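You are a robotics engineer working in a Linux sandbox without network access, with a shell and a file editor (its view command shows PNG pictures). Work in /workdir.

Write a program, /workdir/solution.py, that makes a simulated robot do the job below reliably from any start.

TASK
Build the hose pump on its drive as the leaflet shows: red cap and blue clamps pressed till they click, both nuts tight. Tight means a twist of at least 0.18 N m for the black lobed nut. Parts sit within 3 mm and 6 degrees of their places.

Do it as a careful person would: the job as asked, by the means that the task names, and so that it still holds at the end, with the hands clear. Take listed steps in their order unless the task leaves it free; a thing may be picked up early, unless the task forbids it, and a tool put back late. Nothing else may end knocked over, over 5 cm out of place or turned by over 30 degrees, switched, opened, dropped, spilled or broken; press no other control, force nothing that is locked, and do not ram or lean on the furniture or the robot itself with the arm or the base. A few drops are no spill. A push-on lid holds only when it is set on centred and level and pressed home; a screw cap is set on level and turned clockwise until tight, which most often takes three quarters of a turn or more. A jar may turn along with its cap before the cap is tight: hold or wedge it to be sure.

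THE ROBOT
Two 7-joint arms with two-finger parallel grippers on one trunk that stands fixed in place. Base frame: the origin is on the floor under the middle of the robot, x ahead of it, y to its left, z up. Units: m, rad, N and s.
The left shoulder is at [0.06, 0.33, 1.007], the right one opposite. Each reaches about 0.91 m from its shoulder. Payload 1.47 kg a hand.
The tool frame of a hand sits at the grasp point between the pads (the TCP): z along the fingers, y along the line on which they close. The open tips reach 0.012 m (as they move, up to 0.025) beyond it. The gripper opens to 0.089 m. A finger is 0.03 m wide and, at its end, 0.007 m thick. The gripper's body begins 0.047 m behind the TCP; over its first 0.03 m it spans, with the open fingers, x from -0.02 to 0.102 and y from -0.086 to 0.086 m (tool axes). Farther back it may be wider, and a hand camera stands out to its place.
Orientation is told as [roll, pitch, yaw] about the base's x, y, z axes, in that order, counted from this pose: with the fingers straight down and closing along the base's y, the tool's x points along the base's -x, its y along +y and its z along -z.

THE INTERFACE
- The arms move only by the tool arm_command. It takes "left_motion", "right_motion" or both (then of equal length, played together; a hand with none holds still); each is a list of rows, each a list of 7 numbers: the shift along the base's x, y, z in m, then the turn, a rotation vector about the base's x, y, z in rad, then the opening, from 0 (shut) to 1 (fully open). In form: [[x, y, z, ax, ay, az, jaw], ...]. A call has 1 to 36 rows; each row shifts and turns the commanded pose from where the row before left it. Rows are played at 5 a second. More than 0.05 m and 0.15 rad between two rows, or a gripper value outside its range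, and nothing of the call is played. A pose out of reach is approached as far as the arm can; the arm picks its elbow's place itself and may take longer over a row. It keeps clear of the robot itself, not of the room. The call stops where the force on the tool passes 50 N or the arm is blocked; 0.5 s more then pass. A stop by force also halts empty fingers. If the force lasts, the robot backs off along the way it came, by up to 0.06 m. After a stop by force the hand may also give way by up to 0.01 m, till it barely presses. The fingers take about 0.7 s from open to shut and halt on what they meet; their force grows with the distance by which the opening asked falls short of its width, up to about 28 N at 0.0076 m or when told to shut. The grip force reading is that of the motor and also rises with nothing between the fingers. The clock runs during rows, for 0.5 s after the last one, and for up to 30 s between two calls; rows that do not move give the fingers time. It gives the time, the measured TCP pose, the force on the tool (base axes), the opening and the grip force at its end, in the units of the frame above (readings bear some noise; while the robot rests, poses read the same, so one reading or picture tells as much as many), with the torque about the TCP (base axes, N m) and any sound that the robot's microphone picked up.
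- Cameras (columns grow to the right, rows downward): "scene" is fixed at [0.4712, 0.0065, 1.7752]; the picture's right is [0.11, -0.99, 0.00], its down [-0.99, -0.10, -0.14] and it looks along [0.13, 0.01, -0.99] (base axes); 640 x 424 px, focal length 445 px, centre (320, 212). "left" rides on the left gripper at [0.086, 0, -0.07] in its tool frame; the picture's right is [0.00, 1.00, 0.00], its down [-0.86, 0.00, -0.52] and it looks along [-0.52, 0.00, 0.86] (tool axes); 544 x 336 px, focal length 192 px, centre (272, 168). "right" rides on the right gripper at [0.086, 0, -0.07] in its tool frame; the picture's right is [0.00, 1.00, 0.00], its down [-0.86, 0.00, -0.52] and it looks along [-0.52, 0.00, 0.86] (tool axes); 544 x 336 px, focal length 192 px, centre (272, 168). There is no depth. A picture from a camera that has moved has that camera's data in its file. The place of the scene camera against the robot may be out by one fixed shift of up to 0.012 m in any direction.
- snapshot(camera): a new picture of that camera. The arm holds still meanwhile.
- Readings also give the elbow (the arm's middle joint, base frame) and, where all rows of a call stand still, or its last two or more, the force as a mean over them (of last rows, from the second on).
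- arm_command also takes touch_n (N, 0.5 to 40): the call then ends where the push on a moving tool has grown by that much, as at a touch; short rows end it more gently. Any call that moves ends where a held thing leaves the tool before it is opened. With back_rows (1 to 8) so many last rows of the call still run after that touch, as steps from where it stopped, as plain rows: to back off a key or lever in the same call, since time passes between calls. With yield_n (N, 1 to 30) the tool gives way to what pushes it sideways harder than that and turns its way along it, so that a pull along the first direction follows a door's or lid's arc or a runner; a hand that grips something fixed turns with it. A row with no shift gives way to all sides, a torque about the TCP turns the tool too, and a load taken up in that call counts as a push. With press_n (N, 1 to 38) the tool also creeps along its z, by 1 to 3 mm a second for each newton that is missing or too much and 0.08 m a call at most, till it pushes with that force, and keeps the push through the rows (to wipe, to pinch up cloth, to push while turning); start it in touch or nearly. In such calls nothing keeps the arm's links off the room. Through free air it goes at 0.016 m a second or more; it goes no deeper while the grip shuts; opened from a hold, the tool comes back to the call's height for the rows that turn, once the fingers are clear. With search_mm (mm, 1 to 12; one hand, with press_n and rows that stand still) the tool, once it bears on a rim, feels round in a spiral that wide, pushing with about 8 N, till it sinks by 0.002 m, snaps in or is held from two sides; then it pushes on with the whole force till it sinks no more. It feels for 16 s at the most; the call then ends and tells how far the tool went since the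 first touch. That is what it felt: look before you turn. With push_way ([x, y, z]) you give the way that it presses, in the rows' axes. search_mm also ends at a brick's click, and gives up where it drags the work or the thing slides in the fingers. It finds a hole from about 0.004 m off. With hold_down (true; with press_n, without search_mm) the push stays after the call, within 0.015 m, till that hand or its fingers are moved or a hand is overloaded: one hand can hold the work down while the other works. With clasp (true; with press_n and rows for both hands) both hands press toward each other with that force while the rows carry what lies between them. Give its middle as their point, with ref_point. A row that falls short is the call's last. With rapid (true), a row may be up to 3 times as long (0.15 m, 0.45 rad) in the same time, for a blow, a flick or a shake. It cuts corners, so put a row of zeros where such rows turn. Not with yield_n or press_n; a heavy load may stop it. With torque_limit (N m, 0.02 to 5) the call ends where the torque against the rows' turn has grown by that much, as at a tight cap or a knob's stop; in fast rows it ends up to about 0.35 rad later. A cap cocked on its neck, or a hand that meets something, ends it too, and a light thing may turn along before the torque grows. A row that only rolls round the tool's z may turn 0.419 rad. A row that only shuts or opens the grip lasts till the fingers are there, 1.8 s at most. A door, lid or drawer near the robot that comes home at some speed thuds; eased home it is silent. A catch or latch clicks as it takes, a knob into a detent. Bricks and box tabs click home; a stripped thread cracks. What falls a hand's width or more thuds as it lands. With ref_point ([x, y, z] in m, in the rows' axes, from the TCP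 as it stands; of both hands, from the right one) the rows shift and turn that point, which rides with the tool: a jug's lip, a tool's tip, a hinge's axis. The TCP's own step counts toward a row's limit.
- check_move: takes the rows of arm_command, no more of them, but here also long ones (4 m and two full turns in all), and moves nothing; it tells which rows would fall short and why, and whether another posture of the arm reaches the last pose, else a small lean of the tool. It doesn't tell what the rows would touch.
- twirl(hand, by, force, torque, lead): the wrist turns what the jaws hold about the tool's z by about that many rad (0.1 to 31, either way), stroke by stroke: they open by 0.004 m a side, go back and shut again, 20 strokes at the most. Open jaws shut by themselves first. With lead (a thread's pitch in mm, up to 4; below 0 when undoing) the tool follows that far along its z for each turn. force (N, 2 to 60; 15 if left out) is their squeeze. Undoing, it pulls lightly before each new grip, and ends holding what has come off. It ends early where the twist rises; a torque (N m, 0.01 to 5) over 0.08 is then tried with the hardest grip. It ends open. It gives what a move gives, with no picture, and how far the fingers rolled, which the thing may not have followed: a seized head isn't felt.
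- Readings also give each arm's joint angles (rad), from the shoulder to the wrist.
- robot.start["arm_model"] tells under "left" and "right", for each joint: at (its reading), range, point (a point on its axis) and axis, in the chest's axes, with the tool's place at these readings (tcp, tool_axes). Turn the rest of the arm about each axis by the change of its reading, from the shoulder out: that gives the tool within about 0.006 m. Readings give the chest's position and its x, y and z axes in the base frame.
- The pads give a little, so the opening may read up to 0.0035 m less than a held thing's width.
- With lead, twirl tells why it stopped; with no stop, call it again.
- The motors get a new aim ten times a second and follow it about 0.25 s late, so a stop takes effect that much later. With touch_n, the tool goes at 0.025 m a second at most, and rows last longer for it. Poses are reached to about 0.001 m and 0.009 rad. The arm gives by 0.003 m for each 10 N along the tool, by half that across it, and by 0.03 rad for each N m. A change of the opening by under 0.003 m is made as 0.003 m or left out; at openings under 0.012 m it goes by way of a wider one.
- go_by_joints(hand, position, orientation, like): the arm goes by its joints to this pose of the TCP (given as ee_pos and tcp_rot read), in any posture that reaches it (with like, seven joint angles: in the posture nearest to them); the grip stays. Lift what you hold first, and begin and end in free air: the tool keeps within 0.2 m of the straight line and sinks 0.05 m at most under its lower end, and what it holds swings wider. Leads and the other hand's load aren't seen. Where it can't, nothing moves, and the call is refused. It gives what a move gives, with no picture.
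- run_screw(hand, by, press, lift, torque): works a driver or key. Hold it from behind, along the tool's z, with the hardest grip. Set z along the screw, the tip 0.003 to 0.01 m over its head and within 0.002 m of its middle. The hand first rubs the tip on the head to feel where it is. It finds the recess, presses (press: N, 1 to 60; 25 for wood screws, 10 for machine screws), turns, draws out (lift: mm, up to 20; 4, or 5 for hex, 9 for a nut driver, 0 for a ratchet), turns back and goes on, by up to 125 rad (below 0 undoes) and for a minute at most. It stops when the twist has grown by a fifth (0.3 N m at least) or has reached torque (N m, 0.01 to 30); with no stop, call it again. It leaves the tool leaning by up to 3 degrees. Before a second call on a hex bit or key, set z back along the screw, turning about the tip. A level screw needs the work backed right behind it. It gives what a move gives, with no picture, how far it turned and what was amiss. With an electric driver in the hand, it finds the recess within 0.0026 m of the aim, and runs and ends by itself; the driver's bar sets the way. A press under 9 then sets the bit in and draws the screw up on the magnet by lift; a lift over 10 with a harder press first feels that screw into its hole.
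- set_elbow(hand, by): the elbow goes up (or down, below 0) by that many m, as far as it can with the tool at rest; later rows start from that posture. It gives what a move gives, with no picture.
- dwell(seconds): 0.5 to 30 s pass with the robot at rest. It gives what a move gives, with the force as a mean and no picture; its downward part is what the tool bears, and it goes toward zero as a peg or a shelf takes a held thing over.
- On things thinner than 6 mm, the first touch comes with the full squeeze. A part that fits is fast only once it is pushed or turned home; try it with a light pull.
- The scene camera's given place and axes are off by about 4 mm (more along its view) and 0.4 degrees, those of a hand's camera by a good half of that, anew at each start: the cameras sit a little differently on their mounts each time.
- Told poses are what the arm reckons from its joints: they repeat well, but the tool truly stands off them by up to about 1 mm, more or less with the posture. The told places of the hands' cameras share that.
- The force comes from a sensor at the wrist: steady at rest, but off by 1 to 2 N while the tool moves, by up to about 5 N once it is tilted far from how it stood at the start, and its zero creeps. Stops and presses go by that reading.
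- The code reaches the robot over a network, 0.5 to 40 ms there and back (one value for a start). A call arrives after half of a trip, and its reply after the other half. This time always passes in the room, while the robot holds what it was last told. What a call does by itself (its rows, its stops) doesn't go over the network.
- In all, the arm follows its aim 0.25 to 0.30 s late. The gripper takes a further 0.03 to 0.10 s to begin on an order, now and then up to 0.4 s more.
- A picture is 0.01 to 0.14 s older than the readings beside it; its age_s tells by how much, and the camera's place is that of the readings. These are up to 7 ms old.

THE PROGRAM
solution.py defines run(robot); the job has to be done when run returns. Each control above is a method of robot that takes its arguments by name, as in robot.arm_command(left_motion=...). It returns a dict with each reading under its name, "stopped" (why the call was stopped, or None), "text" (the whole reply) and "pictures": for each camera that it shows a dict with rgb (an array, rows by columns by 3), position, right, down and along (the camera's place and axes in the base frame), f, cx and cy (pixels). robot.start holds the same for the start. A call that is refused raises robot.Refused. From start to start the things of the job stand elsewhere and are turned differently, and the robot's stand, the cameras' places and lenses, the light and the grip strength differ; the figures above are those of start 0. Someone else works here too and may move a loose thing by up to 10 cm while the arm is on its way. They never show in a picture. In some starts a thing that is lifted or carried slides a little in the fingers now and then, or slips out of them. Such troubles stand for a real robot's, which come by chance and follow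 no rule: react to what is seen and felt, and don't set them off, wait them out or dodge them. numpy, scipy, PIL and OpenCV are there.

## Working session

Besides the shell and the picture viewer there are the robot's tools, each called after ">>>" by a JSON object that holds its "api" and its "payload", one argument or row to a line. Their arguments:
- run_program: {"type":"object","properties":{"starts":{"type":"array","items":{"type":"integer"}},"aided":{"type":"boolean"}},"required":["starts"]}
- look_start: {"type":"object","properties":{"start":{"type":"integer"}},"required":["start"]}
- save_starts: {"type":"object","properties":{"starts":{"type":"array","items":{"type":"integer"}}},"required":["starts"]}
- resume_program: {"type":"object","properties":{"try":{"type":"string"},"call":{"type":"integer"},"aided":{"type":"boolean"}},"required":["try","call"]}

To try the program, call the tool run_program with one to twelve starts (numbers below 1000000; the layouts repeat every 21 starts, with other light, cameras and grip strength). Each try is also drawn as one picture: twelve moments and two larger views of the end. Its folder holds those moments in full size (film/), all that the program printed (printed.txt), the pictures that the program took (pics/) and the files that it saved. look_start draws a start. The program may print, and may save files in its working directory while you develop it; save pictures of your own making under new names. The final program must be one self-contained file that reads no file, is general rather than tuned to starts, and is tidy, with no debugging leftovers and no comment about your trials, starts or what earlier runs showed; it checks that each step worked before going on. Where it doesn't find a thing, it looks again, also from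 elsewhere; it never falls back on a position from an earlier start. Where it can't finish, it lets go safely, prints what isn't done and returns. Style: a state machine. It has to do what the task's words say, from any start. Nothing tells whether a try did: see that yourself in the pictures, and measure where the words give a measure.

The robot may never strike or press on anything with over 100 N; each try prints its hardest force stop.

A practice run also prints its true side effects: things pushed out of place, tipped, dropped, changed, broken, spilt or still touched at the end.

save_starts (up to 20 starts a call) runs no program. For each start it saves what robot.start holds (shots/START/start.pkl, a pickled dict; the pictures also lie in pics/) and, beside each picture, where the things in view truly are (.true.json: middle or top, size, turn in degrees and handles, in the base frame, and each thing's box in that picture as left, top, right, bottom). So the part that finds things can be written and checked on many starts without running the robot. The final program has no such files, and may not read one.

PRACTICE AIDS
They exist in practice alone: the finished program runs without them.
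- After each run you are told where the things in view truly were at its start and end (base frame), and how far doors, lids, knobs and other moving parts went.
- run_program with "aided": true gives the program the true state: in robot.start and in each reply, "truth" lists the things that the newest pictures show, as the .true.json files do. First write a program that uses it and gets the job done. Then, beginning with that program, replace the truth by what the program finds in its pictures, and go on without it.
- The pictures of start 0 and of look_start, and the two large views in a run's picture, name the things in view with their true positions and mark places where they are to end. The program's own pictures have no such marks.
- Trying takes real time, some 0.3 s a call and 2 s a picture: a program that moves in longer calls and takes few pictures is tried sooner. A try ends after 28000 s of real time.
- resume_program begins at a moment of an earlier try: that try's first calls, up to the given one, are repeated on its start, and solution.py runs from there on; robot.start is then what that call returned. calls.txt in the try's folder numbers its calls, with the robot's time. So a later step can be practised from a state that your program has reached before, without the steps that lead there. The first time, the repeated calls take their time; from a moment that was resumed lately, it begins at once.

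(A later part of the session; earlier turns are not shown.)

```bash
cd /workdir && cat src/f_arm.py
```

```text
# ---------------------------------------------------------------- the arms

class Setback(Exception):
    """Something did not go as planned."""


JAW = 0.089
TRAVEL_Z = 0.885
CARRY_HEIGHT, CARRY_ROOM, CARRY_STEP = 0.02, 0.012, 0.02
UPPER_ARM, FOREARM, WRIST_OFFSET, HAND_LENGTH = 0.2977, 0.3512, 0.076, 0.2468
FOREARM_RADIUS = 0.11
GENTLE = 4 * MM
PRESSES = [10, 18, 25, 31, 36, 38, 38]
NOTCH = 12 * MM
MAX_STRETCH = 0.641
MAX_TWIST = 2.7
PARK_AZIMUTH = 70 * DEG
PARK_JOINTS = [-PARK_AZIMUTH, -0.26, 0, 2.19, 0, 1.21, 0]
HAND_CAMERA = Pose(Rotation.from_matrix(np.array([[0, 1, 0], [-0.856, 0, -0.517], [-0.517, 0, 0.856]]).T).as_matrix(),
                   (0.086, 0, -0.07))


def tip_reach(opening):
    """How far the fingertips stand out beyond the TCP; they swing on links."""
    return (math.sqrt(55 ** 2 - (opening / MM / 2 - 9) ** 2) - 30) * MM


@lru_cache(maxsize=None)
def hand_blocks(opening_mm):
    """The hand as blocks (x, y and z ranges in the tool frame): fingers, linkage, palm, body, plug, camera."""
    gap, tip = opening_mm / 2, tip_reach(opening_mm * MM) / MM
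    one_side = [((-15.5, 15.5), (gap, gap + 7), (tip - 42, tip)),
                ((-9, 9), (gap + 7, gap + 13), (tip - 42, tip - 14)),
                ((-19, 19), (gap, gap + 19), (-47, tip - 40)),
                ((-12, 12), (gap + 19, 0.8 * gap + 54), (-77, tip - 52))]
    blocks = [block for x, y, z in one_side for block in ((x, y, z), (x, (-y[1], -y[0]), z))]
    return np.array(blocks + [((-22, 22), (-53, 53), (-77, -45)), ((-38, 38), (-58, 58), (-290, -77)),
                              ((-64, -38), (-20, 20), (-130, -88)), ((22, 103), (-22, 22), (-105, -47))])


@lru_cache(maxsize=None)
def hand_screens(opening_mm):
    """The parts of the hand that its own camera sees."""
    return [Prism(box(x[1] - x[0] + 2, y[1] - y[0] + 2, x.mean(), y.mean()), z[0], z[1])
            for x, y, z in hand_blocks(opening_mm)[:-3]]


def tool_pose(position, facing, tilt=0.0):
    """The fingers down with the camera toward a bearing, then tilted so that the camera rises."""
    x = math.cos(tilt) * heading(facing) + math.sin(tilt) * UP
    y = heading(facing - QUARTER)
    return Pose(np.array([x, y, np.cross(x, y)]).T, position)


def facing_of(tool):
    return bearing(tool.R[:, 1]) + QUARTER


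def tilted_less(tool, angle):
    return tool.turned(-tool.R[:, 1] * np.clip(math.asin(tool.R[2, 0]), 0, angle))


def eased(count):
    """Shares of a move done after each row; the fastest row covers no more than one part in count."""
    speeds = np.array([0.3, 0.7, *[1.0] * max(count - 2, 0), 0.7, 0.3] if count > 1 else [0.6, 0.4])
    return np.cumsum(speeds) / speeds.sum()


class Arm:
    def __init__(self, robot, name):
        self.robot, self.name = robot, name
        self.side = 1 if name == "left" else -1
        self.shoulder = np.add(robot.start["chest position"], robot.start["arm_model"][name]["point"][0])
        self.mount, self.calibrated = Pose(), False
        self.opening, self.load, self.parked = JAW, None, False
        self.clicked = self.popped = False
        self.note(robot.start)

    # what the arm can reach

    def azimuth(self, tool):
        return bearing(tool.t - self.shoulder)

    def twist(self, tool):
        return wrap(facing_of(tool) - self.azimuth(tool))

    def posture(self, tool):
        """With the elbow up: the distance from shoulder to wrist, the wrist's bend and roll, wrist and elbow."""
        axis = tool.R[:, 2]
        flange, elbow = tool.t - HAND_LENGTH * axis, self.shoulder
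        for _ in range(2):
            side = unit(elbow - flange - axis * (axis @ (elbow - flange)))
            wrist = flange + WRIST_OFFSET * side
            span = length(wrist - self.shoulder)
            way = (wrist - self.shoulder) / span
            along = min((span ** 2 + UPPER_ARM ** 2 - FOREARM ** 2) / (2 * span), UPPER_ARM)
            elbow = self.shoulder + along * way + math.sqrt(UPPER_ARM ** 2 - along ** 2) * unit(UP - way * way[2])
        bend = math.atan2((elbow - wrist) @ side, (wrist - elbow) @ axis)
        return span, bend, math.atan2(side @ tool.R[:, 1], -side @ tool.R[:, 0]), wrist, elbow

    def reaches(self, tool, strain=0):
        """Whether the arm gets there; with a strain of 1 it may use up the margin that plans leave."""
        span, bend, roll, _, _ = self.posture(tool)
        return (span < MAX_STRETCH + strain * 4 * MM and bend > 0.45 - strain * 0.05
                and max(abs(roll), abs(self.twist(tool))) < MAX_TWIST + strain * 0.08)

    def pulled_in(self, tool):
        for _ in range(4):
            tool = tool.shifted(-heading(self.azimuth(tool)) * max(0, self.posture(tool)[0] - MAX_STRETCH + 2 * MM))
        return tool

    def room(self, tool, opening, points):
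        """The least distance from hand and forearm to these points."""
        if not len(points):
            return math.inf
        blocks = hand_blocks(round(opening / MM)) * MM
        local = tool.inverse()(points)
        local = local[(np.abs(local[:, :2]) < 0.13).all(1), None]
        gaps = length(np.maximum(np.maximum(blocks[:, :, 0] - local, local - blocks[:, :, 1]), 0))
        _, _, _, wrist, elbow = self.posture(tool)
        forearm = [point for point in np.linspace(wrist, elbow, 6) if point[2] < 0.99]
        return min([gaps.min(initial=0.03)] + [length(points - point).min() - FOREARM_RADIUS for point in forearm])

    @staticmethod
    def spare_height(tool, opening):
        """How much lower the hand could be without coming too near the bench; the fingertips may come nearest."""
        blocks = hand_blocks(round(opening / MM)) * MM
        lowest = tool.t[2] + (blocks * tool.R[2, :, None]).min(2).sum(1) - BENCH_Z
        return min(lowest[:2].min() - 0.5 * MM, lowest[2:].min() - 6 * MM)

    def height_over(self, tool, points):
        """The TCP's height at which the hand and its load, turned as in this pose, pass over the points."""
        load = self.load.held(self.load.kind.hull)
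        blocks = np.vstack([hand_blocks(round(self.width / MM)) * MM, [np.stack([load.min(0), load.max(0)], 1)]])
        local, up = tool.inverse()(points)[:, None], np.where(np.abs(tool.R[2]) < 1e-9, 1e-9, tool.R[2])
        a, b = (local - blocks[:, :, 0] + CARRY_ROOM) / up, (local - blocks[:, :, 1] - CARRY_ROOM) / up
        enter, leave = np.minimum(a, b).max(2), np.maximum(a, b).min(2)
        return tool.t[2] + leave[enter < leave].max(initial=BENCH_Z + CARRY_HEIGHT - tool(load)[:, 2].min())

    # moving

    def note(self, reply):
        """Keeps the readings of a reply."""
        def read(name):
            return reply[f"{self.name}_{name}"]
        self.pose = Pose(Rotation.from_euler("xyz", read("tcp_rot")).as_matrix() @ np.diag([-1, 1, -1]), read("ee_pos"))
        self.width, self.joints, self.elbow = read("width"), np.array(read("joint angles")), read("elbow")
        self.clicked |= any(sound in str(reply.get("heard")) for sound in ("snap", "click"))
        self.popped |= "pop" in str(reply.get("heard"))
        return reply

    def play(self, rows, **options):
        """Plays rows of shift and turn. Tells whether a stop that was asked for ended them."""
        self.parked = False
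        rows = [[*map(float, row), float(self.opening / JAW)] for row in rows]
        for start in range(0, len(rows), 36):
            reply = self.note(self.robot.arm_command(**{f"{self.name}_motion": rows[start:start + 36]}, **options))
            if self.load and self.width < self.load.width - 5 * MM:
                self.release(8 * MM)
                raise Setback("the part slipped out of the fingers")
            if reply["stopped"] and options:
                return True
            if reply["stopped"] or "out of reach" in reply["text"]:
                raise Setback(f"the {self.name} arm was stopped: {reply['stopped'] or 'out of reach'}")
        return False

    def between(self, start, goal, step):
        """Poses along a straight line, turning the way that keeps the wrist within its range."""
        swing = self.twist(goal) + self.azimuth(goal) - self.twist(start) - self.azimuth(start)
        rest = start.turn_to(goal.turned(-UP * swing))
        count = math.ceil(max(length(goal.t - start.t) / step, (abs(swing) + length(rest)) / 0.14))
        return [start.turned(rest * share).turned(UP * swing * share).shifted((goal.t - start.t) * share)
                for share in eased(count)]

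    def follow(self, poses):
        self.play([np.append(b.t - a.t, a.turn_to(b)) for a, b in zip(poses, poses[1:])] + [np.zeros(6)])

    def move(self, *goals, step=0.045):
        poses = [self.pose]
        for goal in goals:
            if goal is goals[-1] or length(goal.t - poses[-1].t) > 5 * MM or length(poses[-1].turn_to(goal)) > 0.05:
                poses += self.between(poses[-1], goal, step)
        self.follow(poses)

    def spin(self, angle):
        """Rolls about the tool's own axis."""
        shares = np.diff(eased(math.ceil(abs(angle) / 0.4)), prepend=0)
        self.play([np.append(np.zeros(3), self.pose.R[:, 2] * angle * share) for share in shares] + [np.zeros(6)])

    def lower(self, legs, touch, up=UP):
        """Goes straight down in legs of (distance, step). Tells whether a touch ended it."""
        rows = []
        for distance, step in legs:
            count = math.ceil(distance / step)
            rows += [np.append(-up * distance / count, np.zeros(3)) for _ in range(count)]
        return bool(rows) and self.play(rows, touch_n=touch)

    def feel_in(self):
        """Lets a part that bears on a rim feel round for its way in."""
        self.play([np.zeros(6)] * 5, press_n=12, search_mm=3)

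    def held_fast(self):
        """Whether the load stays down under a light pull."""
        before = self.pose.t[2]
        return self.play([np.append(UP * MM, np.zeros(3))] * 6, touch_n=4) and self.pose.t[2] < before + 3 * MM

    def press_home(self, part, R):
        """Presses on a part with the fingertips, harder and harder, and eases off. Tells whether it clicked."""
        over = Pose(R, at_height(part.middle[:2], part.hull[:, 2].max() + 0.036))
        height = max(self.pose.t[2], over.t[2])
        self.move(*(Pose(pose.R, at_height(pose.t[:2], height)) for pose in (self.pose, over)), over, step=GENTLE)
        self.set_jaws(NOTCH if np.ptp(part.hull @ R[:, 1]) > 20 * MM else 0)
        if self.lower([(0.016, 1.5 * MM)], touch=3):
            for force in PRESSES:
                if not self.clicked:
                    self.play([np.zeros(6)] * 8, press_n=force, yield_n=1.5)
            self.play([np.zeros(6)] * 4, press_n=1, yield_n=1)
        return self.clicked

    def raise_elbow(self):
        """With the hand tilted, a low elbow would bring the forearm down on things."""
        short = self.posture(self.pose)[-1][2] - self.elbow[2]
        if short > 0.015 and self.pose.lean < HALF - 25 * DEG:
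            self.note(self.robot.set_elbow(hand=self.name, by=float(short)))

    def overhead(self, tool):
        """The same pose at a height where the hand and its load pass over everything."""
        lowest = tool.t[2] - 0.03
        if self.load:
            lowest = min(lowest, self.load.in_hand(tool).hull[:, 2].min())
        return self.pulled_in(tool.shifted(UP * max(0, TRAVEL_Z - lowest)))

    def travel(self, goal):
        """Up, across with the fingers down, and down to the goal."""
        def ways_up(tool):
            raised = self.overhead(tool)
            return [raised, self.overhead(tool_pose(raised.t, facing_of(tool)))]
        way = [*ways_up(self.pose), *ways_up(goal)[::-1]]
        if goal.lean < HALF - 25 * DEG:
            self.move(*way)
            self.raise_elbow()
            way = []
        self.move(*way, goal)

    def low_line(self, goal, points, relief):
        """Poses to the goal, just over what stands between and tilted less by the relief, if the arm reaches them."""
        stops = [self.pulled_in(tilted_less(pose, relief)) for pose in (self.pose, goal) if relief]
        line = [self.pose]
        for stop in (*stops, goal):
            line += self.between(line[-1], stop, CARRY_STEP)
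        needs, rows = np.array([self.height_over(pose, points) for pose in line]), np.arange(len(line))
        needs[[0, -1]] = np.maximum(needs[[0, -1]], (self.pose.t[2], goal.t[2]))
        heights = (needs - CARRY_STEP * np.maximum(np.abs(rows[:, None] - rows) - 1, 0)).max(1)
        line = [Pose(pose.R, at_height(pose.t[:2], z)) for pose, z in zip(line, heights)]
        return line if all(self.reaches(pose, strain=1) for pose in line) else None

    def carry(self, goal, points):
        """Takes the load to the goal as low as it can, so that it cannot fall far."""
        line = first(self.low_line(goal, points, relief * DEG) for relief in range(0, 61, 10))
        if line:
            self.follow([self.pose, *self.between(self.pose, line[0], CARRY_STEP), *line[1:],
                         *self.between(line[-1], goal, CARRY_STEP)])
        else:
            self.travel(goal)

    def twirl(self, by, torque):
        """Screws on what is between the fingers, or undoes it. Tells how far they rolled, and why they stopped."""
        reply = self.note(self.robot.twirl(hand=self.name, by=float(np.clip(by, -31, 31)), force=15, torque=torque,
                                           lead=math.copysign(1.0, by)))
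        self.opening = self.width
        return abs(reply["fingers rolled"]), reply["stopped"]

    def set_jaws(self, opening):
        self.opening = min(opening, JAW)
        self.play([np.zeros(6)] * 2)

    def release(self, extra):
        self.load = None
        self.set_jaws(self.width + extra)

    def take_again(self, grip):
        self.load = grip
        self.set_jaws(0)

    def park(self):
        """Goes to the robot's side, out of the cameras' way, and takes the posture with the elbow up."""
        if self.parked:
            return
        azimuth = self.side * PARK_AZIMUTH
        goal = tool_pose(self.shoulder + 0.4 * heading(azimuth), azimuth)
        if self.pose.t[2] < 0.99:
            self.travel(goal)
        if np.abs(self.joints - PARK_JOINTS).max() > 0.35:
            self.note(self.robot.go_by_joints(hand=self.name, position=goal.t.tolist(),
                                              orientation=[0, 0, wrap(azimuth + HALF)], like=PARK_JOINTS))
        self.parked = True

    def look(self):
        picture = self.robot.snapshot(camera=self.name)["pictures"][self.name]
        screens = [(hand_screens(round(self.width / MM)), self.pose)]
        if self.load:
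            screens.append(self.load.in_hand(self.pose).solid)
        return View(picture, self.pose @ HAND_CAMERA, self.mount, screens)

    def own_view(self, view):
        """The same picture in the tool's frame, to see what the fingers hold."""
        return View(view.picture, HAND_CAMERA, self.mount, [(view.screens[0][0], Pose())])
```

```bash
cd /workdir && cat tmp/build.py tmp/x1.py; echo ------; cat tmp/x4.py; echo ------; cat tmp/x5.py; echo ------; cat tmp/t54.py; echo -----; cat tmp/rec.py; echo ----; cat tmp/ed.py
```

```text
import sys, glob, pickle, base64, zlib, re, argparse
ap=argparse.ArgumentParser(); ap.add_argument('--final',action='store_true'); ap.add_argument('--resume',nargs=2); ap.add_argument('--stop',default='False'); ap.add_argument('--verbose',action='store_true'); ap.add_argument('--extra'); ap.add_argument('--out',default='/workdir/solution.py')
a=ap.parse_args()
src=''.join(open(f).read() for f in sorted(glob.glob('/workdir/src/[a-z]_*.py')))
if not a.final:
    job=src[src.index('class Job'):]
    names=set(re.findall(r'self\.(\w+)\b(?!\()',job))&set(re.findall(r'    def (\w+)\(self\)',job))-{'step','seat'}
    head=f"\nSTATE_NAMES={sorted(names)}\nVERBOSE={a.verbose}\nSTOP=lambda job,name: {a.stop}\n"
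    if a.resume:
        rs=(a.resume[0]+':*').split(':'); d=glob.glob(f'/workdir/runs/{int(rs[0]):03d}_start{rs[1]}')[0]; n,name,b=pickle.load(open(d+'/check.pkl','rb'))[int(a.resume[1])]
        head+=f"RESUME_CALL={n}\nRESUME_STATE={name!r}\nRESUME={base64.b64encode(zlib.compress(b))!r}\n"; print('try',d.split('/')[-1],'call',n,name)
    else: head+="RESUME_CALL=0\nRESUME=None\n"
    src+=head+open('/workdir/tmp/dev_tail.py').read().replace('\nEXTRA\n','\n'+(open(a.extra).read() if a.extra else '')+'\n')
compile(src,'solution.py','exec'); open(a.out,'w').write(src); print(len(src.split('\n')),'lines')
TK={'pump drive':DRIVE,'cream pump track':TRACK,'black pump rotor':ROTOR,'orange roller':ROLLER,'silver rotor plate':PLATE,'clear pump cover':COVER,'red rotor cap':CAP,'blue tube clamp':CLAMP,'black lobed nut':NUT}
def true_of(rob,thing):
    c=[t for t in (rob.truth or []) if TK.get(t['name']) is thing.kind]
    h=thing.hull; m=(h.min(0)+h.max(0))/2
    if not c: return None,None
    t=min(c,key=lambda t:length(np.array(t['centre'])-m)); return np.array(t['centre'])-m,t
def tstr(rob,thing,R=np.eye(3)):
    d,t=true_of(rob,thing)
    return '' if d is None else f"TRUE{np.round(d@R*1000,1)} tilt {t['tilt']}"
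_ld=Job.locate_drive
def ld(self,views):
    b=self.bench; p=b.drive.pose; _ld(self,views); d=b.drive
    if length(p.t-d.pose.t)>1*MM or d.score<0.6: print('      drive',show(d.pose),f'{d.score:.2f} moved',delta(p,d.pose),tstr(self.robot,d))
Job.locate_drive=ld
_rf=Job.refine
def rf(self,arm,views,thing):
    c=arm.calibrated; p=thing.pose; r=_rf(self,arm,views,thing)
    if thing.kind is not DRIVE: print('      refine',show(thing.pose),f'{thing.score:.2f}',tstr(self.robot,thing))
    if arm.calibrated and not c: print('      mount',delta(Pose(),arm.mount))
    return r
Job.refine=rf
_ch=Job.check_hold
def ch(self,view):
    g=self.plan.grip; h=g.held; c=g.kind.middle
    before=tstr(self.robot,g.in_hand(g.arm.pose),g.arm.pose.R)
    _ch(self,view); m=length(g.held(g.kind.hull)-h(g.kind.hull)).max()
    print('      hold','SLID' if m>2*MM else '',(g.held(c)-h(c))*1000,h.turn_to(g.held)/DEG,before)
Job.check_hold=ch
_ss=Job.seen_seated; _max=max
def max(*a,**k):
    global LAST
    m=_max(*a,**k)
    if isinstance(m,Thing): LAST=m.pose,m.score
    return m
def ss(self):
    r=_ss(self); pose,support=LAST
    print('      seated',r,delta(self.seat,pose),f'{support:.2f} height {self.height()*1000:.1f}',tstr(self.robot,Thing(self.step.kind,self.seat)))
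    return r
Job.seen_seated=ss
_tr=Arm.travel
def tr(self,goal):
    if self.load: print('      HIGH PATH')
    return _tr(self,goal)
Arm.travel=tr
_pl=Arm.play
def pl(self,rows,**o):
    r=_pl(self,rows,**o); j=self.robot.job
    if o and j.dev_state=='insert': print('      off seat',delta(j.plan.grip.tool_at(j.seat),self.pose))
    return r
Arm.play=pl
_ob=Bench.observe
def ob(self,view,low,high,doubted=()):
    was={t:t.pose for t in self.loose}; _ob(self,view,low,high,doubted)
    out=[f'lost {t.kind.name}{show(p)}' for t,p in was.items() if t not in self.loose]+[f'new {t.kind.name}{show(t.pose)}{t.score:.2f}' for t in self.loose if t not in was and was]+[f'moved {t.kind.name}{delta(was[t],t.pose)}' for t in self.loose if t in was and length(was[t].t-t.pose.t)>8*MM]
    if out or self.missing(*PARTS): print('      observe',*out,'missing',[k.name for k in PARTS if self.missing(k)])
Bench.observe=ob
_rc=Job.recover
def rc(self):
    r=_rc(self)
    for t in self.robot.truth or []:
        if t['name'] in TK and t['tilt'] not in (0,90): print('      truth',t['name'],t['centre'],t['tilt'])
    return r
rc.__name__='recover'; Job.recover=rc
_nh=Job.note_hold
def nh(self):
    g=self.plan.grip; h=g.held; c=g.kind.middle; _nh(self); a=g.arm
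    print('      noted',(g.seen(c)-h(c))*1000,h.turn_to(g.seen)/DEG,f'elbow short {(a.posture(a.pose)[-1][2]-a.elbow[2])*1000:.0f}',a.joints if g.tilt>0.4 else '')
Job.note_hold=nh
_ld2=Job.locate_drive
def ld2(self,views):
    _ld2(self,views); b=self.bench
    if self.step and self.step.on_rotor and len(views)==4: print('      rotor',delta(b.square_rotor(),b.built[STEPS[0]]))
Job.locate_drive=ld2
_hf=Arm.held_fast
def hf(self):
    j=self.robot.job; h=j.height(); r=_hf(self); print(f'      caught {r} height {h*1000:.1f} -> {j.height()*1000:.1f}'); return r
Arm.held_fast=hf
_sj=Arm.set_jaws
def sj(self,opening):
    _sj(self,opening); j=self.robot.job
    if j.dev_state=='grasp' and opening==0 and abs(self.width-j.plan.grip.width)>3*MM:
        self.robot.snapshot(camera='scene'); print(f'      MISSED width {self.width*1000:.1f}',tstr(self.robot,j.plan.thing))
Arm.set_jaws=sj
_sp=Bench.search_pump
def sp(self,views,kind):
    n=len(self.loose); _sp(self,views,kind); rob=self.left.robot
    print('      on pump',kind.name,[(np.round(self.drive.pose.inverse()(t.middle)*1000),round(t.lean/DEG),round(merit(views,t,self.solids(without=t)),2),tstr(rob,t)) for t in self.loose[n:]])
Bench.search_pump=sp
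_ph=Arm.press_home
def ph(self,part,R):
    r=_ph(self,part,R); print('      pressed',r,f'opening {self.width*1000:.1f}',tstr(self.robot,part)); return r
Arm.press_home=ph
_ll=Arm.low_line
def ll(self,goal,points,relief):
    r=_ll(self,goal,points,relief)
    if r and relief: print('      RELIEF',round(relief/DEG))
    return r
Arm.low_line=ll
_sa=Bench.search_askew
def sa(self,views,kind):
    n=len(self.loose); t0=time.time(); _sa(self,views,kind); rob=self.left.robot; t=FOUND[0]
    print('      askew',kind.name,'TAKEN' if len(self.loose)>n else 'NONE',np.round(t.middle*1000),f'lean {t.lean/DEG:.0f} merit {FOUND[1]:.2f} {time.time()-t0:.0f}s',tstr(rob,t))
Bench.search_askew=sa
_fa=find_askew
def find_askew(views,kind,centre,known):
    global FOUND
    t=_fa(views,kind,centre,known); FOUND=t,merit(views,t,known); return t
------
TK={'pump drive':DRIVE,'cream pump track':TRACK,'black pump rotor':ROTOR,'orange roller':ROLLER,'silver rotor plate':PLATE,'clear pump cover':COVER,'red rotor cap':CAP,'blue tube clamp':CLAMP,'black lobed nut':NUT}
def true_of(rob,thing):
    c=[t for t in (rob.truth or []) if TK.get(t['name']) is thing.kind]
    h=thing.hull; m=(h.min(0)+h.max(0))/2
    if not c: return None,None
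    t=min(c,key=lambda t:length(np.array(t['centre'])-m)); return np.array(t['centre'])-m,t
def tstr(rob,thing,R=np.eye(3)):
    d,t=true_of(rob,thing)
    return '' if d is None else f"TRUE{np.round(d@R*1000,1)} tilt {t['tilt']}"
_ld=Job.locate_drive
def ld(self,views):
    b=self.bench; p=b.drive.pose; _ld(self,views); d=b.drive
    if length(p.t-d.pose.t)>1*MM or d.score<0.6: print('      drive',show(d.pose),f'{d.score:.2f} moved',delta(p,d.pose),tstr(self.robot,d))
Job.locate_drive=ld
_rf=Job.refine
def rf(self,arm,views,thing):
    c=arm.calibrated; p=thing.pose; r=_rf(self,arm,views,thing)
    if thing.kind is not DRIVE: print('      refine',show(thing.pose),f'{thing.score:.2f}',tstr(self.robot,thing))
    if arm.calibrated and not c: print('      mount',delta(Pose(),arm.mount))
    return r
Job.refine=rf
_ch=Job.check_hold
def ch(self,view):
    g=self.plan.grip; h=g.held; c=g.kind.middle
    before=tstr(self.robot,g.in_hand(g.arm.pose),g.arm.pose.R)
    _ch(self,view); m=length(g.held(g.kind.hull)-h(g.kind.hull)).max()
    print('      hold','SLID' if m>2*MM else '',(g.held(c)-h(c))*1000,h.turn_to(g.held)/DEG,before)
Job.check_hold=ch
_ss=Job.seen_seated; _max=max
def max(*a,**k):
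    global LAST
    m=_max(*a,**k)
    if isinstance(m,Thing): LAST=m.pose,m.score
    return m
def ss(self):
    r=_ss(self); pose,support=LAST
    print('      seated',r,delta(self.seat,pose),f'{support:.2f} height {self.height()*1000:.1f}',tstr(self.robot,Thing(self.step.kind,self.seat)))
    return r
Job.seen_seated=ss
_tr=Arm.travel
def tr(self,goal):
    if self.load: print('      HIGH PATH')
    return _tr(self,goal)
Arm.travel=tr
_pl=Arm.play
def pl(self,rows,**o):
    r=_pl(self,rows,**o); j=self.robot.job
    if o and j.dev_state=='insert': print('      off seat',delta(j.plan.grip.tool_at(j.seat),self.pose))
    return r
Arm.play=pl
_ob=Bench.observe
def ob(self,view,low,high,doubted=()):
    was={t:t.pose for t in self.loose}; _ob(self,view,low,high,doubted)
    out=[f'lost {t.kind.name}{show(p)}' for t,p in was.items() if t not in self.loose]+[f'new {t.kind.name}{show(t.pose)}{t.score:.2f}' for t in self.loose if t not in was and was]+[f'moved {t.kind.name}{delta(was[t],t.pose)}' for t in self.loose if t in was and length(was[t].t-t.pose.t)>8*MM]
    if out or self.missing(*PARTS): print('      observe',*out,'missing',[k.name for k in PARTS if self.missing(k)])
Bench.observe=ob
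_rc=Job.recover
def rc(self):
    r=_rc(self)
    for t in self.robot.truth or []:
        if t['name'] in TK and t['tilt'] not in (0,90): print('      truth',t['name'],t['centre'],t['tilt'])
    return r
rc.__name__='recover'; Job.recover=rc
_nh=Job.note_hold
def nh(self):
    g=self.plan.grip; h=g.held; c=g.kind.middle; _nh(self); a=g.arm
    print('      noted',(g.seen(c)-h(c))*1000,h.turn_to(g.seen)/DEG,f'elbow short {(a.posture(a.pose)[-1][2]-a.elbow[2])*1000:.0f}',a.joints if g.tilt>0.4 else '')
Job.note_hold=nh
_ld2=Job.locate_drive
def ld2(self,views):
    _ld2(self,views); b=self.bench
    if self.step and self.step.on_rotor and len(views)==4: print('      rotor',delta(b.square_rotor(),b.built[STEPS[0]]))
Job.locate_drive=ld2
_hf=Arm.held_fast
def hf(self):
    j=self.robot.job; h=j.height(); r=_hf(self); print(f'      caught {r} height {h*1000:.1f} -> {j.height()*1000:.1f}'); return r
Arm.held_fast=hf
_sj=Arm.set_jaws
def sj(self,opening):
    _sj(self,opening); j=self.robot.job
    if j.dev_state=='grasp' and opening==0 and abs(self.width-j.plan.grip.width)>3*MM:
        self.robot.snapshot(camera='scene'); print(f'      MISSED width {self.width*1000:.1f}',tstr(self.robot,j.plan.thing))
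Arm.set_jaws=sj
_sp=Bench.search_pump
def sp(self,views,kind):
    n=len(self.loose); _sp(self,views,kind); rob=self.left.robot
    print('      on pump',kind.name,[(np.round(self.drive.pose.inverse()(t.middle)*1000),round(t.lean/DEG),round(merit(views,t,self.solids(without=t)),2),tstr(rob,t)) for t in self.loose[n:]])
Bench.search_pump=sp
_ph=Arm.press_home
def ph(self,part,R):
    r=_ph(self,part,R); print('      pressed',r,f'opening {self.width*1000:.1f}',tstr(self.robot,part)); return r
Arm.press_home=ph
_ll=Arm.low_line
def ll(self,goal,points,relief):
    r=_ll(self,goal,points,relief)
    if r and relief: print('      RELIEF',round(relief/DEG))
    return r
Arm.low_line=ll

# practice only: lets go of some parts on the way, to exercise the recovery
import random
DROPS={}
def drop_plan(job):
    if not DROPS:
        rng=random.Random(7+int(job.robot.start['left_ee_pos'][0]*1e4)+int(job.robot.start['right_ee_pos'][1]*1e4))
        idx=rng.sample([0,5,9,10,11,12],1); idx+=rng.sample([i for i in range(13) if i not in idx],2)
        for i,h in zip(idx,['B','C','C']): DROPS[i]=h+str(rng.randrange(0,50) if h=='B' else rng.randrange(15,100))
        DROPS[-1]=None; print('DROPS',DROPS)
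    return job.step and DROPS.get(STEPS.index(job.step))
def let_go(job,how):
    arm=job.plan.grip.arm; kind=job.plan.thing.kind; DROPS[STEPS.index(job.step)]=None
    arm.release(8*MM); job.robot.dwell(seconds=2); arm.look()
    print('      fell',kind.name,how,[(np.round(job.bench.drive.pose.inverse()(t['centre'])*1000),t['tilt']) for t in job.robot.truth or [] if TK.get(t['name']) is kind])
    raise Setback(f'let go {kind.name} {how}')
_ch3=Job.check_hold
def ch3(self,view):
    _ch3(self,view)
    how=self.dev_state=='align' and drop_plan(self)
    if how and how[0]=='B':
        arm=self.left; way=unit(at_height((self.plan.thing.middle-arm.pose.t)[:2],0.0))
        arm.move(arm.pose.shifted(way*int(how[1:])*MM*(0.4 if self.step.kind.large else 1)))
        let_go(self,how)
Job.check_hold=ch3
_fo=Arm.follow
def fo(self,poses):
    job=self.robot.job; how=self.load and len(poses)>9 and job.dev_state in ('align','set_down') and drop_plan(job)
    if how and how[0]=='C':
        _fo(self,poses[:max(2,len(poses)*int(how[1:])//100)]); let_go(job,how)
    _fo(self,poses)
Arm.follow=fo
------
TK={'pump drive':DRIVE,'cream pump track':TRACK,'black pump rotor':ROTOR,'orange roller':ROLLER,'silver rotor plate':PLATE,'clear pump cover':COVER,'red rotor cap':CAP,'blue tube clamp':CLAMP,'black lobed nut':NUT}
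def true_of(rob,thing):
    c=[t for t in (rob.truth or []) if TK.get(t['name']) is thing.kind]
    h=thing.hull; m=(h.min(0)+h.max(0))/2
    if not c: return None,None
    t=min(c,key=lambda t:length(np.array(t['centre'])-m)); return np.array(t['centre'])-m,t
def tstr(rob,thing,R=np.eye(3)):
    d,t=true_of(rob,thing)
    return '' if d is None else f"TRUE{np.round(d@R*1000,1)} tilt {t['tilt']}"
_ld=Job.locate_drive
def ld(self,views):
    b=self.bench; p=b.drive.pose; _ld(self,views); d=b.drive
    if length(p.t-d.pose.t)>1*MM or d.score<0.6: print('      drive',show(d.pose),f'{d.score:.2f} moved',delta(p,d.pose),tstr(self.robot,d))
Job.locate_drive=ld
_rf=Job.refine
def rf(self,arm,views,thing):
    c=arm.calibrated; p=thing.pose; r=_rf(self,arm,views,thing)
    if thing.kind is not DRIVE: print('      refine',show(thing.pose),f'{thing.score:.2f}',tstr(self.robot,thing))
    if arm.calibrated and not c: print('      mount',delta(Pose(),arm.mount))
    return r
Job.refine=rf
_ch=Job.check_hold
def ch(self,view):
    g=self.plan.grip; h=g.held; c=g.kind.middle
    before=tstr(self.robot,g.in_hand(g.arm.pose),g.arm.pose.R)
    _ch(self,view); m=length(g.held(g.kind.hull)-h(g.kind.hull)).max()
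    print('      hold','SLID' if m>2*MM else '',(g.held(c)-h(c))*1000,h.turn_to(g.held)/DEG,before)
Job.check_hold=ch
_ss=Job.seen_seated; _max=max
def max(*a,**k):
    global LAST
    m=_max(*a,**k)
    if isinstance(m,Thing): LAST=m.pose,m.score
    return m
def ss(self):
    r=_ss(self); pose,support=LAST
    print('      seated',r,delta(self.seat,pose),f'{support:.2f} height {self.height()*1000:.1f}',tstr(self.robot,Thing(self.step.kind,self.seat)))
    return r
Job.seen_seated=ss
_tr=Arm.travel
def tr(self,goal):
    if self.load: print('      HIGH PATH')
    return _tr(self,goal)
Arm.travel=tr
_pl=Arm.play
def pl(self,rows,**o):
    r=_pl(self,rows,**o); j=self.robot.job
    if o and j.dev_state=='insert': print('      off seat',delta(j.plan.grip.tool_at(j.seat),self.pose))
    return r
Arm.play=pl
_ob=Bench.observe
def ob(self,view,low,high,doubted=()):
    was={t:t.pose for t in self.loose}; _ob(self,view,low,high,doubted)
    out=[f'lost {t.kind.name}{show(p)}' for t,p in was.items() if t not in self.loose]+[f'new {t.kind.name}{show(t.pose)}{t.score:.2f}' for t in self.loose if t not in was and was]+[f'moved {t.kind.name}{delta(was[t],t.pose)}' for t in self.loose if t in was and length(was[t].t-t.pose.t)>8*MM]
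    if out or self.missing(*PARTS): print('      observe',*out,'missing',[k.name for k in PARTS if self.missing(k)])
Bench.observe=ob
_rc=Job.recover
def rc(self):
    r=_rc(self)
    for t in self.robot.truth or []:
        if t['name'] in TK and t['tilt'] not in (0,90): print('      truth',t['name'],t['centre'],t['tilt'])
    return r
rc.__name__='recover'; Job.recover=rc
_nh=Job.note_hold
def nh(self):
    g=self.plan.grip; h=g.held; c=g.kind.middle; _nh(self); a=g.arm
    print('      noted',(g.seen(c)-h(c))*1000,h.turn_to(g.seen)/DEG,f'elbow short {(a.posture(a.pose)[-1][2]-a.elbow[2])*1000:.0f}',a.joints if g.tilt>0.4 else '')
Job.note_hold=nh
_ld2=Job.locate_drive
def ld2(self,views):
    _ld2(self,views); b=self.bench
    if self.step and self.step.on_rotor and len(views)==4: print('      rotor',delta(b.square_rotor(),b.built[STEPS[0]]))
Job.locate_drive=ld2
_hf=Arm.held_fast
def hf(self):
    j=self.robot.job; h=j.height(); r=_hf(self); print(f'      caught {r} height {h*1000:.1f} -> {j.height()*1000:.1f}'); return r
Arm.held_fast=hf
_sj=Arm.set_jaws
def sj(self,opening):
    _sj(self,opening); j=self.robot.job
    if j.dev_state=='grasp' and opening==0 and abs(self.width-j.plan.grip.width)>3*MM:
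        self.robot.snapshot(camera='scene'); print(f'      MISSED width {self.width*1000:.1f}',tstr(self.robot,j.plan.thing))
Arm.set_jaws=sj
_sp=Bench.search_pump
def sp(self,views,kind):
    n=len(self.loose); _sp(self,views,kind); rob=self.left.robot
    print('      on pump',kind.name,[(np.round(self.drive.pose.inverse()(t.middle)*1000),round(t.lean/DEG),round(merit(views,t,self.solids(without=t)),2),tstr(rob,t)) for t in self.loose[n:]])
Bench.search_pump=sp
_ph=Arm.press_home
def ph(self,part,R):
    r=_ph(self,part,R); print('      pressed',r,f'opening {self.width*1000:.1f}',tstr(self.robot,part)); return r
Arm.press_home=ph
_ll=Arm.low_line
def ll(self,goal,points,relief):
    r=_ll(self,goal,points,relief)
    if r and relief: print('      RELIEF',round(relief/DEG))
    return r
Arm.low_line=ll
_sa=Bench.search_askew
def sa(self,views,kind):
    n=len(self.loose); t0=time.time(); _sa(self,views,kind); rob=self.left.robot; t=FOUND[0]
    print('      askew',kind.name,'TAKEN' if len(self.loose)>n else 'NONE',np.round(t.middle*1000),f'lean {t.lean/DEG:.0f} merit {FOUND[1]:.2f} {time.time()-t0:.0f}s',tstr(rob,t))
Bench.search_askew=sa
_fa=find_askew
def find_askew(views,kind,centre,known):
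    global FOUND
    t=_fa(views,kind,centre,known); FOUND=t,merit(views,t,known); return t
# practice only: a fresh job resumed after a slip
_ji=Job.__init__
def ji(self,robot):
    _ji(self,robot); self.bench.last_seen[ROTOR]=self.left.pose.t[:2].copy(); self.bench.upset.add(ROTOR); self.dev_state='init'; robot.job=self
    self.left.opening=self.left.width
    self.left.move(self.left.overhead(self.left.pose),step=0.02)
Job.__init__=ji
------
exec(open('/workdir/tmp/rec.py').read())
R=records((45,248))
idx=[i for i,r in enumerate(R) if r['state']=='retrace']
true=np.array([.583,.325,.78])
ims=[]
for g in range(0,12,3):
    rs=[R[i] for i in idx[g:g+3]]; views=[r['view'] for r in rs]; known=rs[0]['things']; others=[t.solid for t in known]; kind=ROTOR
    t0=time.time(); P=outline_poses(views,kind,rs[0]['tool'].t[:2],others); print('hough',round(time.time()-t0,1))
    guesses=[]
    for n,pose in enumerate(P):
        if len(guesses) < 6 and all(length(pose(kind.hull) - other(kind.hull)).mean() > 0.012 for other in guesses):
            guesses.append(pose)
            ths=[Thing(kind,*fit(views,kind.prisms,spun(pose,a),ANY_SLANT,others,(7,*WIDE))) for a in np.arange(0,kind.period,18*DEG)]
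            t=max(ths,key=lambda t:evidence(views,t,others)); h=t.hull
            print(n,np.round((pose(kind.middle)-true)*1000),round(pose.lean/DEG),'->',np.round(((h.min(0)+h.max(0))/2-true)*1000),round(t.lean/DEG),f'score {t.score:.2f} merit {merit(views,t,others):.2f} ev {evidence(views,t,others):.0f}')
-----
exec(open('/workdir/tmp/lib.py').read())
import io
G=globals()
KINDS = {k.name: k for k in (DRIVE, LEAFLET, BENCH) + PARTS}
class Un(pickle.Unpickler):
    def persistent_load(s, p):
        if p[0] == 'prism': return Prism(p[1][0], p[2], p[3], [h[::-1] for h in p[1][1:]])
        return {'kind': lambda: KINDS[p[1]], 'step': lambda: STEPS[p[1]], 'robot': lambda: None, 'class': lambda: G[p[1]]}[p[0]]()
def loads(b): return Un(io.BytesIO(b)).load()
def rundir(n): return glob.glob(f'/workdir/runs/{n:03d}_*' if isinstance(n,int) else '/workdir/runs/%03d_start%d'%n)[0]
def records(n):
    d=rundir(n); R=[loads(b) for b in pickle.load(open(d+'/record.pkl','rb'))]
    pics=sorted((f for f in glob.glob(d+'/pics/*.png') if 'scene' not in f and not f.split('/')[-1].startswith('000_')),key=lambda f:int(f.split('/')[-1].split('_')[0]))
    assert 0<=len(pics)-len(R)<=3,(len(pics),len(R)); pics=pics[len(pics)-len(R):]
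    for r,f in zip(R,pics):
        v=r['view']; p=dict(v['cam']); p['rgb']=np.array(Image.open(f).convert('RGB')); r['file']=f; r['call']=v['call']
        r['view']=View(p,v['told'],v['mount'],v['screens'])
    return R
def checks(n): return pickle.load(open(rundir(n)+'/check.pkl','rb'))
def show(p): return f"({p.t[0]*1000:.1f} {p.t[1]*1000:.1f} {p.t[2]*1000:.1f} y{p.yaw/DEG:.1f})"
def delta(a, b): return f"[{np.round((b.t-a.t)*1000,2)} {np.round(a.turn_to(b)/DEG,2)}]"
----
def sub(p,*pairs):
    p='/workdir/'+p; s=open(p).read()
    for a,b in pairs:
        assert s.count(a)==1,(a,s.count(a))
        s=s.replace(a,b)
    open(p,'w').write(s)
```

```bash
cd /workdir && cat tmp/dev_tail.py; echo -----; cat tmp/lib.py; echo -----; cat tmp/log.sh; cat tmp/tidy.py; ls; df -h /workdir | tail -1
```

```text
# ================================================================ development tail
import re, pickle, io, base64, sys, time, traceback, zlib
np.set_printoptions(precision=2, suppress=True, linewidth=200)
G = globals()
KINDS = {k.name: k for k in (DRIVE, LEAFLET, BENCH) + PARTS}
class Rob:
    def __init__(s, robot, n=0):
        s.r, s.n, s.start, s.Refused, s.t, s.truth, s.job = robot, n, robot.start, robot.Refused, 0, robot.start.get('truth'), None
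    def __getattr__(s, name):
        f = getattr(s.r, name)
        def call(**kw):
            s.n += 1
            r = f(**kw)
            s.t = r.get('time', s.t)
            if r.get('truth'): s.truth = r['truth']
            opts = {k: v for k, v in kw.items() if not k.endswith('_motion')}
            hand = 'right' if 'right_motion' in kw or kw.get('hand') == 'right' else 'left'
            if name == 'snapshot':
                for c, p in r['pictures'].items(): p['call'] = s.n
            extra = [l for l in r['text'].split('\n') if l and not any(l.startswith(k) for k in ('left_', 'right_', 'time', 'chest', 'left joints', 'right joints'))]
            if name != 'snapshot' and (VERBOSE or opts or r['stopped']):
                rows = kw.get(hand + '_motion')
                print(f"   [{s.n}] {s.t:.0f}s {hand[0]} {name if rows is None else len(rows)} {opts if name!='go_by_joints' else ''} p={np.array(r[hand+'_ee_pos'])*1000} F={np.array(r[hand+'_contact_force'])} Tz={r[hand+'_ft_torque'][2]:.2f} w={r[hand+'_width']*1000:.1f}", re.sub(r'stopped in row (\d+) \(\w+ hand\): the force on the tool changed.*', r'TOUCH \1', ' | '.join(extra))[:420])
            return r
        return call
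class Pk(pickle.Pickler):
    def persistent_id(s, o):
        if isinstance(o, Kind): return ('kind', o.name)
        if isinstance(o, Step): return ('step', STEPS.index(o))
        if isinstance(o, Rob): return ('robot',)
        if isinstance(o, Prism): return ('prism', [l / MM for l in o.loops], o.z0 / MM, o.z1 / MM)
        if isinstance(o, type) and G.get(o.__name__) is o and o.__module__ == Pose.__module__: return ('class', o.__name__)
    def reducer_override(s, o):
        if isinstance(o, View):
            return (dict, ([('is_view', 1), ('call', o.picture.get('call')), ('cam', {k: v for k, v in o.picture.items() if k != 'rgb'}), ('told', o.told), ('mount', o.mount), ('screens', o.screens)],))
        return NotImplemented
class Un(pickle.Unpickler):
    def persistent_load(s, p):
        if p[0] == 'prism': return Prism(p[1][0], p[2], p[3], [h[::-1] for h in p[1][1:]])
        return {'kind': lambda: KINDS[p[1]], 'step': lambda: STEPS[p[1]], 'robot': lambda: s.robot, 'class': lambda: G[p[1]]}[p[0]]()
def dumps(o):
    b = io.BytesIO(); Pk(b).dump(o); return b.getvalue()
def loads(b, robot=None):
    u = Un(io.BytesIO(b)); u.robot = robot; return u.load()
def show(p): return f"({p.t[0]*1000:.1f} {p.t[1]*1000:.1f} {p.t[2]*1000:.1f} y{p.yaw/DEG:.1f})"
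def delta(a, b): return f"[{(b.t-a.t)*1000} {a.turn_to(b)/DEG}]"
RECORD = []
_look = Arm.look
def look(self):
    v = _look(self); job = self.robot.job
    RECORD.append(dumps(dict(view=v, arm=self.name, tool=self.pose, width=self.width, load=self.load and (self.load.kind, self.load.held), state=job.dev_state, step=job.step, things=job.bench.things(), thing=job.plan and job.plan.thing)))
    return v
Arm.look = look
STATES = [n for n in STATE_NAMES]
def wrap_state(name):
    f = getattr(Job, name)
    def g(self, *a):
        rob = self.robot; rob.job = self; self.dev_state = name
        CHECK.append((rob.n, name, dumps(self)))
        p = self.plan
        info = f"{p.thing.kind.name} {show(p.thing.pose)} {p.grip.arm.name} tilt {p.grip.tilt/DEG:.0f} twist {p.grip.arm.twist(p.grip.tool)/DEG:.0f} -> {'seat' if p.seat is not None else show(p.goal)}" if p and name == 'approach' else ''
        if name not in ('choose',): print(f"#{len(CHECK)-1} call {rob.n} t={rob.t:.0f} {name} {info}", flush=True)
        if STOP(self, name): raise SystemExit
        return f(self, *a)
    g.__name__ = name
    setattr(Job, name, g)
CHECK = []
for _n in STATES: wrap_state(_n)
EXTRA
def run(robot):
    rob = Rob(robot, RESUME_CALL); t0 = time.time(); out = sys.stdout; sys.stdout = open('log.txt', 'w')
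    try:
        if RESUME:
            job = loads(zlib.decompress(base64.b64decode(RESUME)), rob); job.left.note(robot.start) if 'left_ee_pos' in robot.start else None
            rob.job = job
            job.run(getattr(job, RESUME_STATE))
        else:
            job = Job(rob); job.run(job.survey)
    except SystemExit:
        pass
    except Exception:
        traceback.print_exc(file=sys.stdout)
    sys.stdout.close(); sys.stdout = out; text = open('log.txt').read().split('\n')
    print(' / '.join(l[:70] for l in text if l.startswith(('Setback', 'Not done')) or 'Error' in l)[:500])
    print('calls', rob.n, 'sim', rob.t, 'real', round(time.time() - t0))
    pickle.dump(CHECK, open('check.pkl', 'wb')); pickle.dump(RECORD, open('record.pkl', 'wb'))
-----
import pickle, sys, json, glob, time
from PIL import Image
for _f in sorted(glob.glob('/workdir/src/[a-z]_*.py')): exec(compile(open(_f).read(),_f,'exec'))
np.set_printoptions(precision=4,suppress=True,linewidth=160)
def grid(ims,cols,out='/workdir/tmp/v.png'):
    ims=list(ims)
    while len(ims)%cols: ims.append(np.zeros_like(ims[0]))
    Image.fromarray(np.vstack([np.hstack(ims[i:i+cols]) for i in range(0,len(ims),cols)])).save(out)
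def told_of(p): return Pose(Rotation.from_matrix(np.array([p["right"], p["down"], p["along"]], float).T).as_matrix(), p["position"])
def overlay(view,items,size=500,pad=1.25,text=None,others=(),focus=None):
    uvs=[]
    for shape,pose in items:
        e=Edges(view,shape,pose,[it for it in items if it[1] is not pose]+list(others)); uvs.append(view.project(pose(e.points)))
    a=np.vstack(uvs if focus is None else [uvs[k] for k in focus])
    if len(a)==0: a=np.array([[0,0],[544,336.]])
    c=(a.min(0)+a.max(0))/2; h=(a.max(0)-a.min(0)).max()/2*pad+2; s=size/(2*h)
    M=np.array([[s,0,size/2-s*c[0]],[0,s,size/2-s*c[1]]])
    im=cv2.warpAffine(view.rgb,M,(size,size),flags=cv2.INTER_CUBIC)
    for k,uv in enumerate(uvs):
        for p in uv: cv2.circle(im,tuple(np.round(((p-c)*s+size/2)*16).astype(int)),12,[(0,255,0),(255,0,255),(0,255,255)][k%3],-1,cv2.LINE_AA,4)
    if text: cv2.putText(im,text,(4,14),0,0.5,(255,255,0),1)
    return im
KIND={'pump drive':DRIVE,'cream pump track':TRACK,'black pump rotor':ROTOR,'orange roller':ROLLER,'silver rotor plate':PLATE,'clear pump cover':COVER,'red rotor cap':CAP,'blue tube clamp':CLAMP,'black lobed nut':NUT}
OFF={DRIVE:4,TRACK:-7.3,COVER:-7.5}
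def true_things(T):
    out=[]
    for t in T:
        if t['name'] not in KIND: continue
        k=KIND[t['name']]
        out.append(Thing(k,Pose.level(*t['centre'][:2],.74,t['yaw']*DEG+(HALF if k is CLAMP else 0))@Pose(t=(0,OFF.get(k,0)*MM,0))))
        out[-1].raw=t
    return out
def shot(s,cam='scene'):
    st=pickle.load(open(f'/workdir/shots/{s}/start.pkl','rb')); p=st['pictures'][cam]
    T={}
    for c in ['scene','left','right']:
        for t in json.load(open(f'/workdir/shots/{s}/pics/000_{c}.true.json'))['things']: T[(t['name'],tuple(t['centre']))]=t
    return st,View(p,told_of(p)),true_things(T.values())
-----
#!/bin/bash
# log.sh RUN START [from] [to] : condensed log
sed -e 's/stops so far: [0-9]*, the hardest at [0-9]* N//' -e 's/; the commanded pose.*//' -e "s/'hand': 'left', //" -e 's/np.float64//' $(ls runs/$(printf %03d $1)_start$2/{log,printed}.txt 2>/dev/null | head -1) | grep -v go_by_joints | cut -c1-200 | sed -n "${3:-1},${4:-\$}p"
import ast,re,collections
src=open('/workdir/solution.py').read(); T=ast.parse(src)
for i,l in enumerate(src.split('\n'),1):
    if len(l)>120: print('long',i,len(l),l.strip()[:70])
    if l!=l.rstrip(): print('trailing',i)
used=collections.Counter(n.id for n in ast.walk(T) if isinstance(n,ast.Name) and isinstance(n.ctx,ast.Load))
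attr=collections.Counter(n.attr for n in ast.walk(T) if isinstance(n,ast.Attribute) and isinstance(n.ctx,ast.Load))
for n in ast.walk(T):
    if isinstance(n,(ast.FunctionDef,ast.ClassDef)) and not n.name.startswith('__') and not used[n.name] and not attr[n.name]: print('unused def',n.name)
    if isinstance(n,(ast.Import,ast.ImportFrom)):
        for a in n.names:
            if not used[a.asname or a.name]: print('unused import',a.name)
    if isinstance(n,ast.Attribute) and isinstance(n.ctx,ast.Store) and not attr[n.attr]: print('unused attr',n.attr)
    if isinstance(n,ast.FunctionDef):
        loads={m.id for m in ast.walk(n) if isinstance(m,ast.Name) and isinstance(m.ctx,ast.Load)}
        for m in ast.walk(n):
            if isinstance(m,ast.Name) and isinstance(m.ctx,ast.Store) and m.id not in loads and m.id!='_': print('unused local',n.name,m.id)
        for a in n.args.args:
            if a.arg not in loads and a.arg!='self': print('unused arg',n.name,a.arg)
for n in T.body:
    if isinstance(n,ast.Assign):
        for m in ast.walk(n):
            if isinstance(m,ast.Name) and isinstance(m.ctx,ast.Store) and not used[m.id]: print('unused global',m.id)
old
pics
runs
shots
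solution.py
src
start0
tmp
/dev/vda        252G  2.0G   80G   3% /
```

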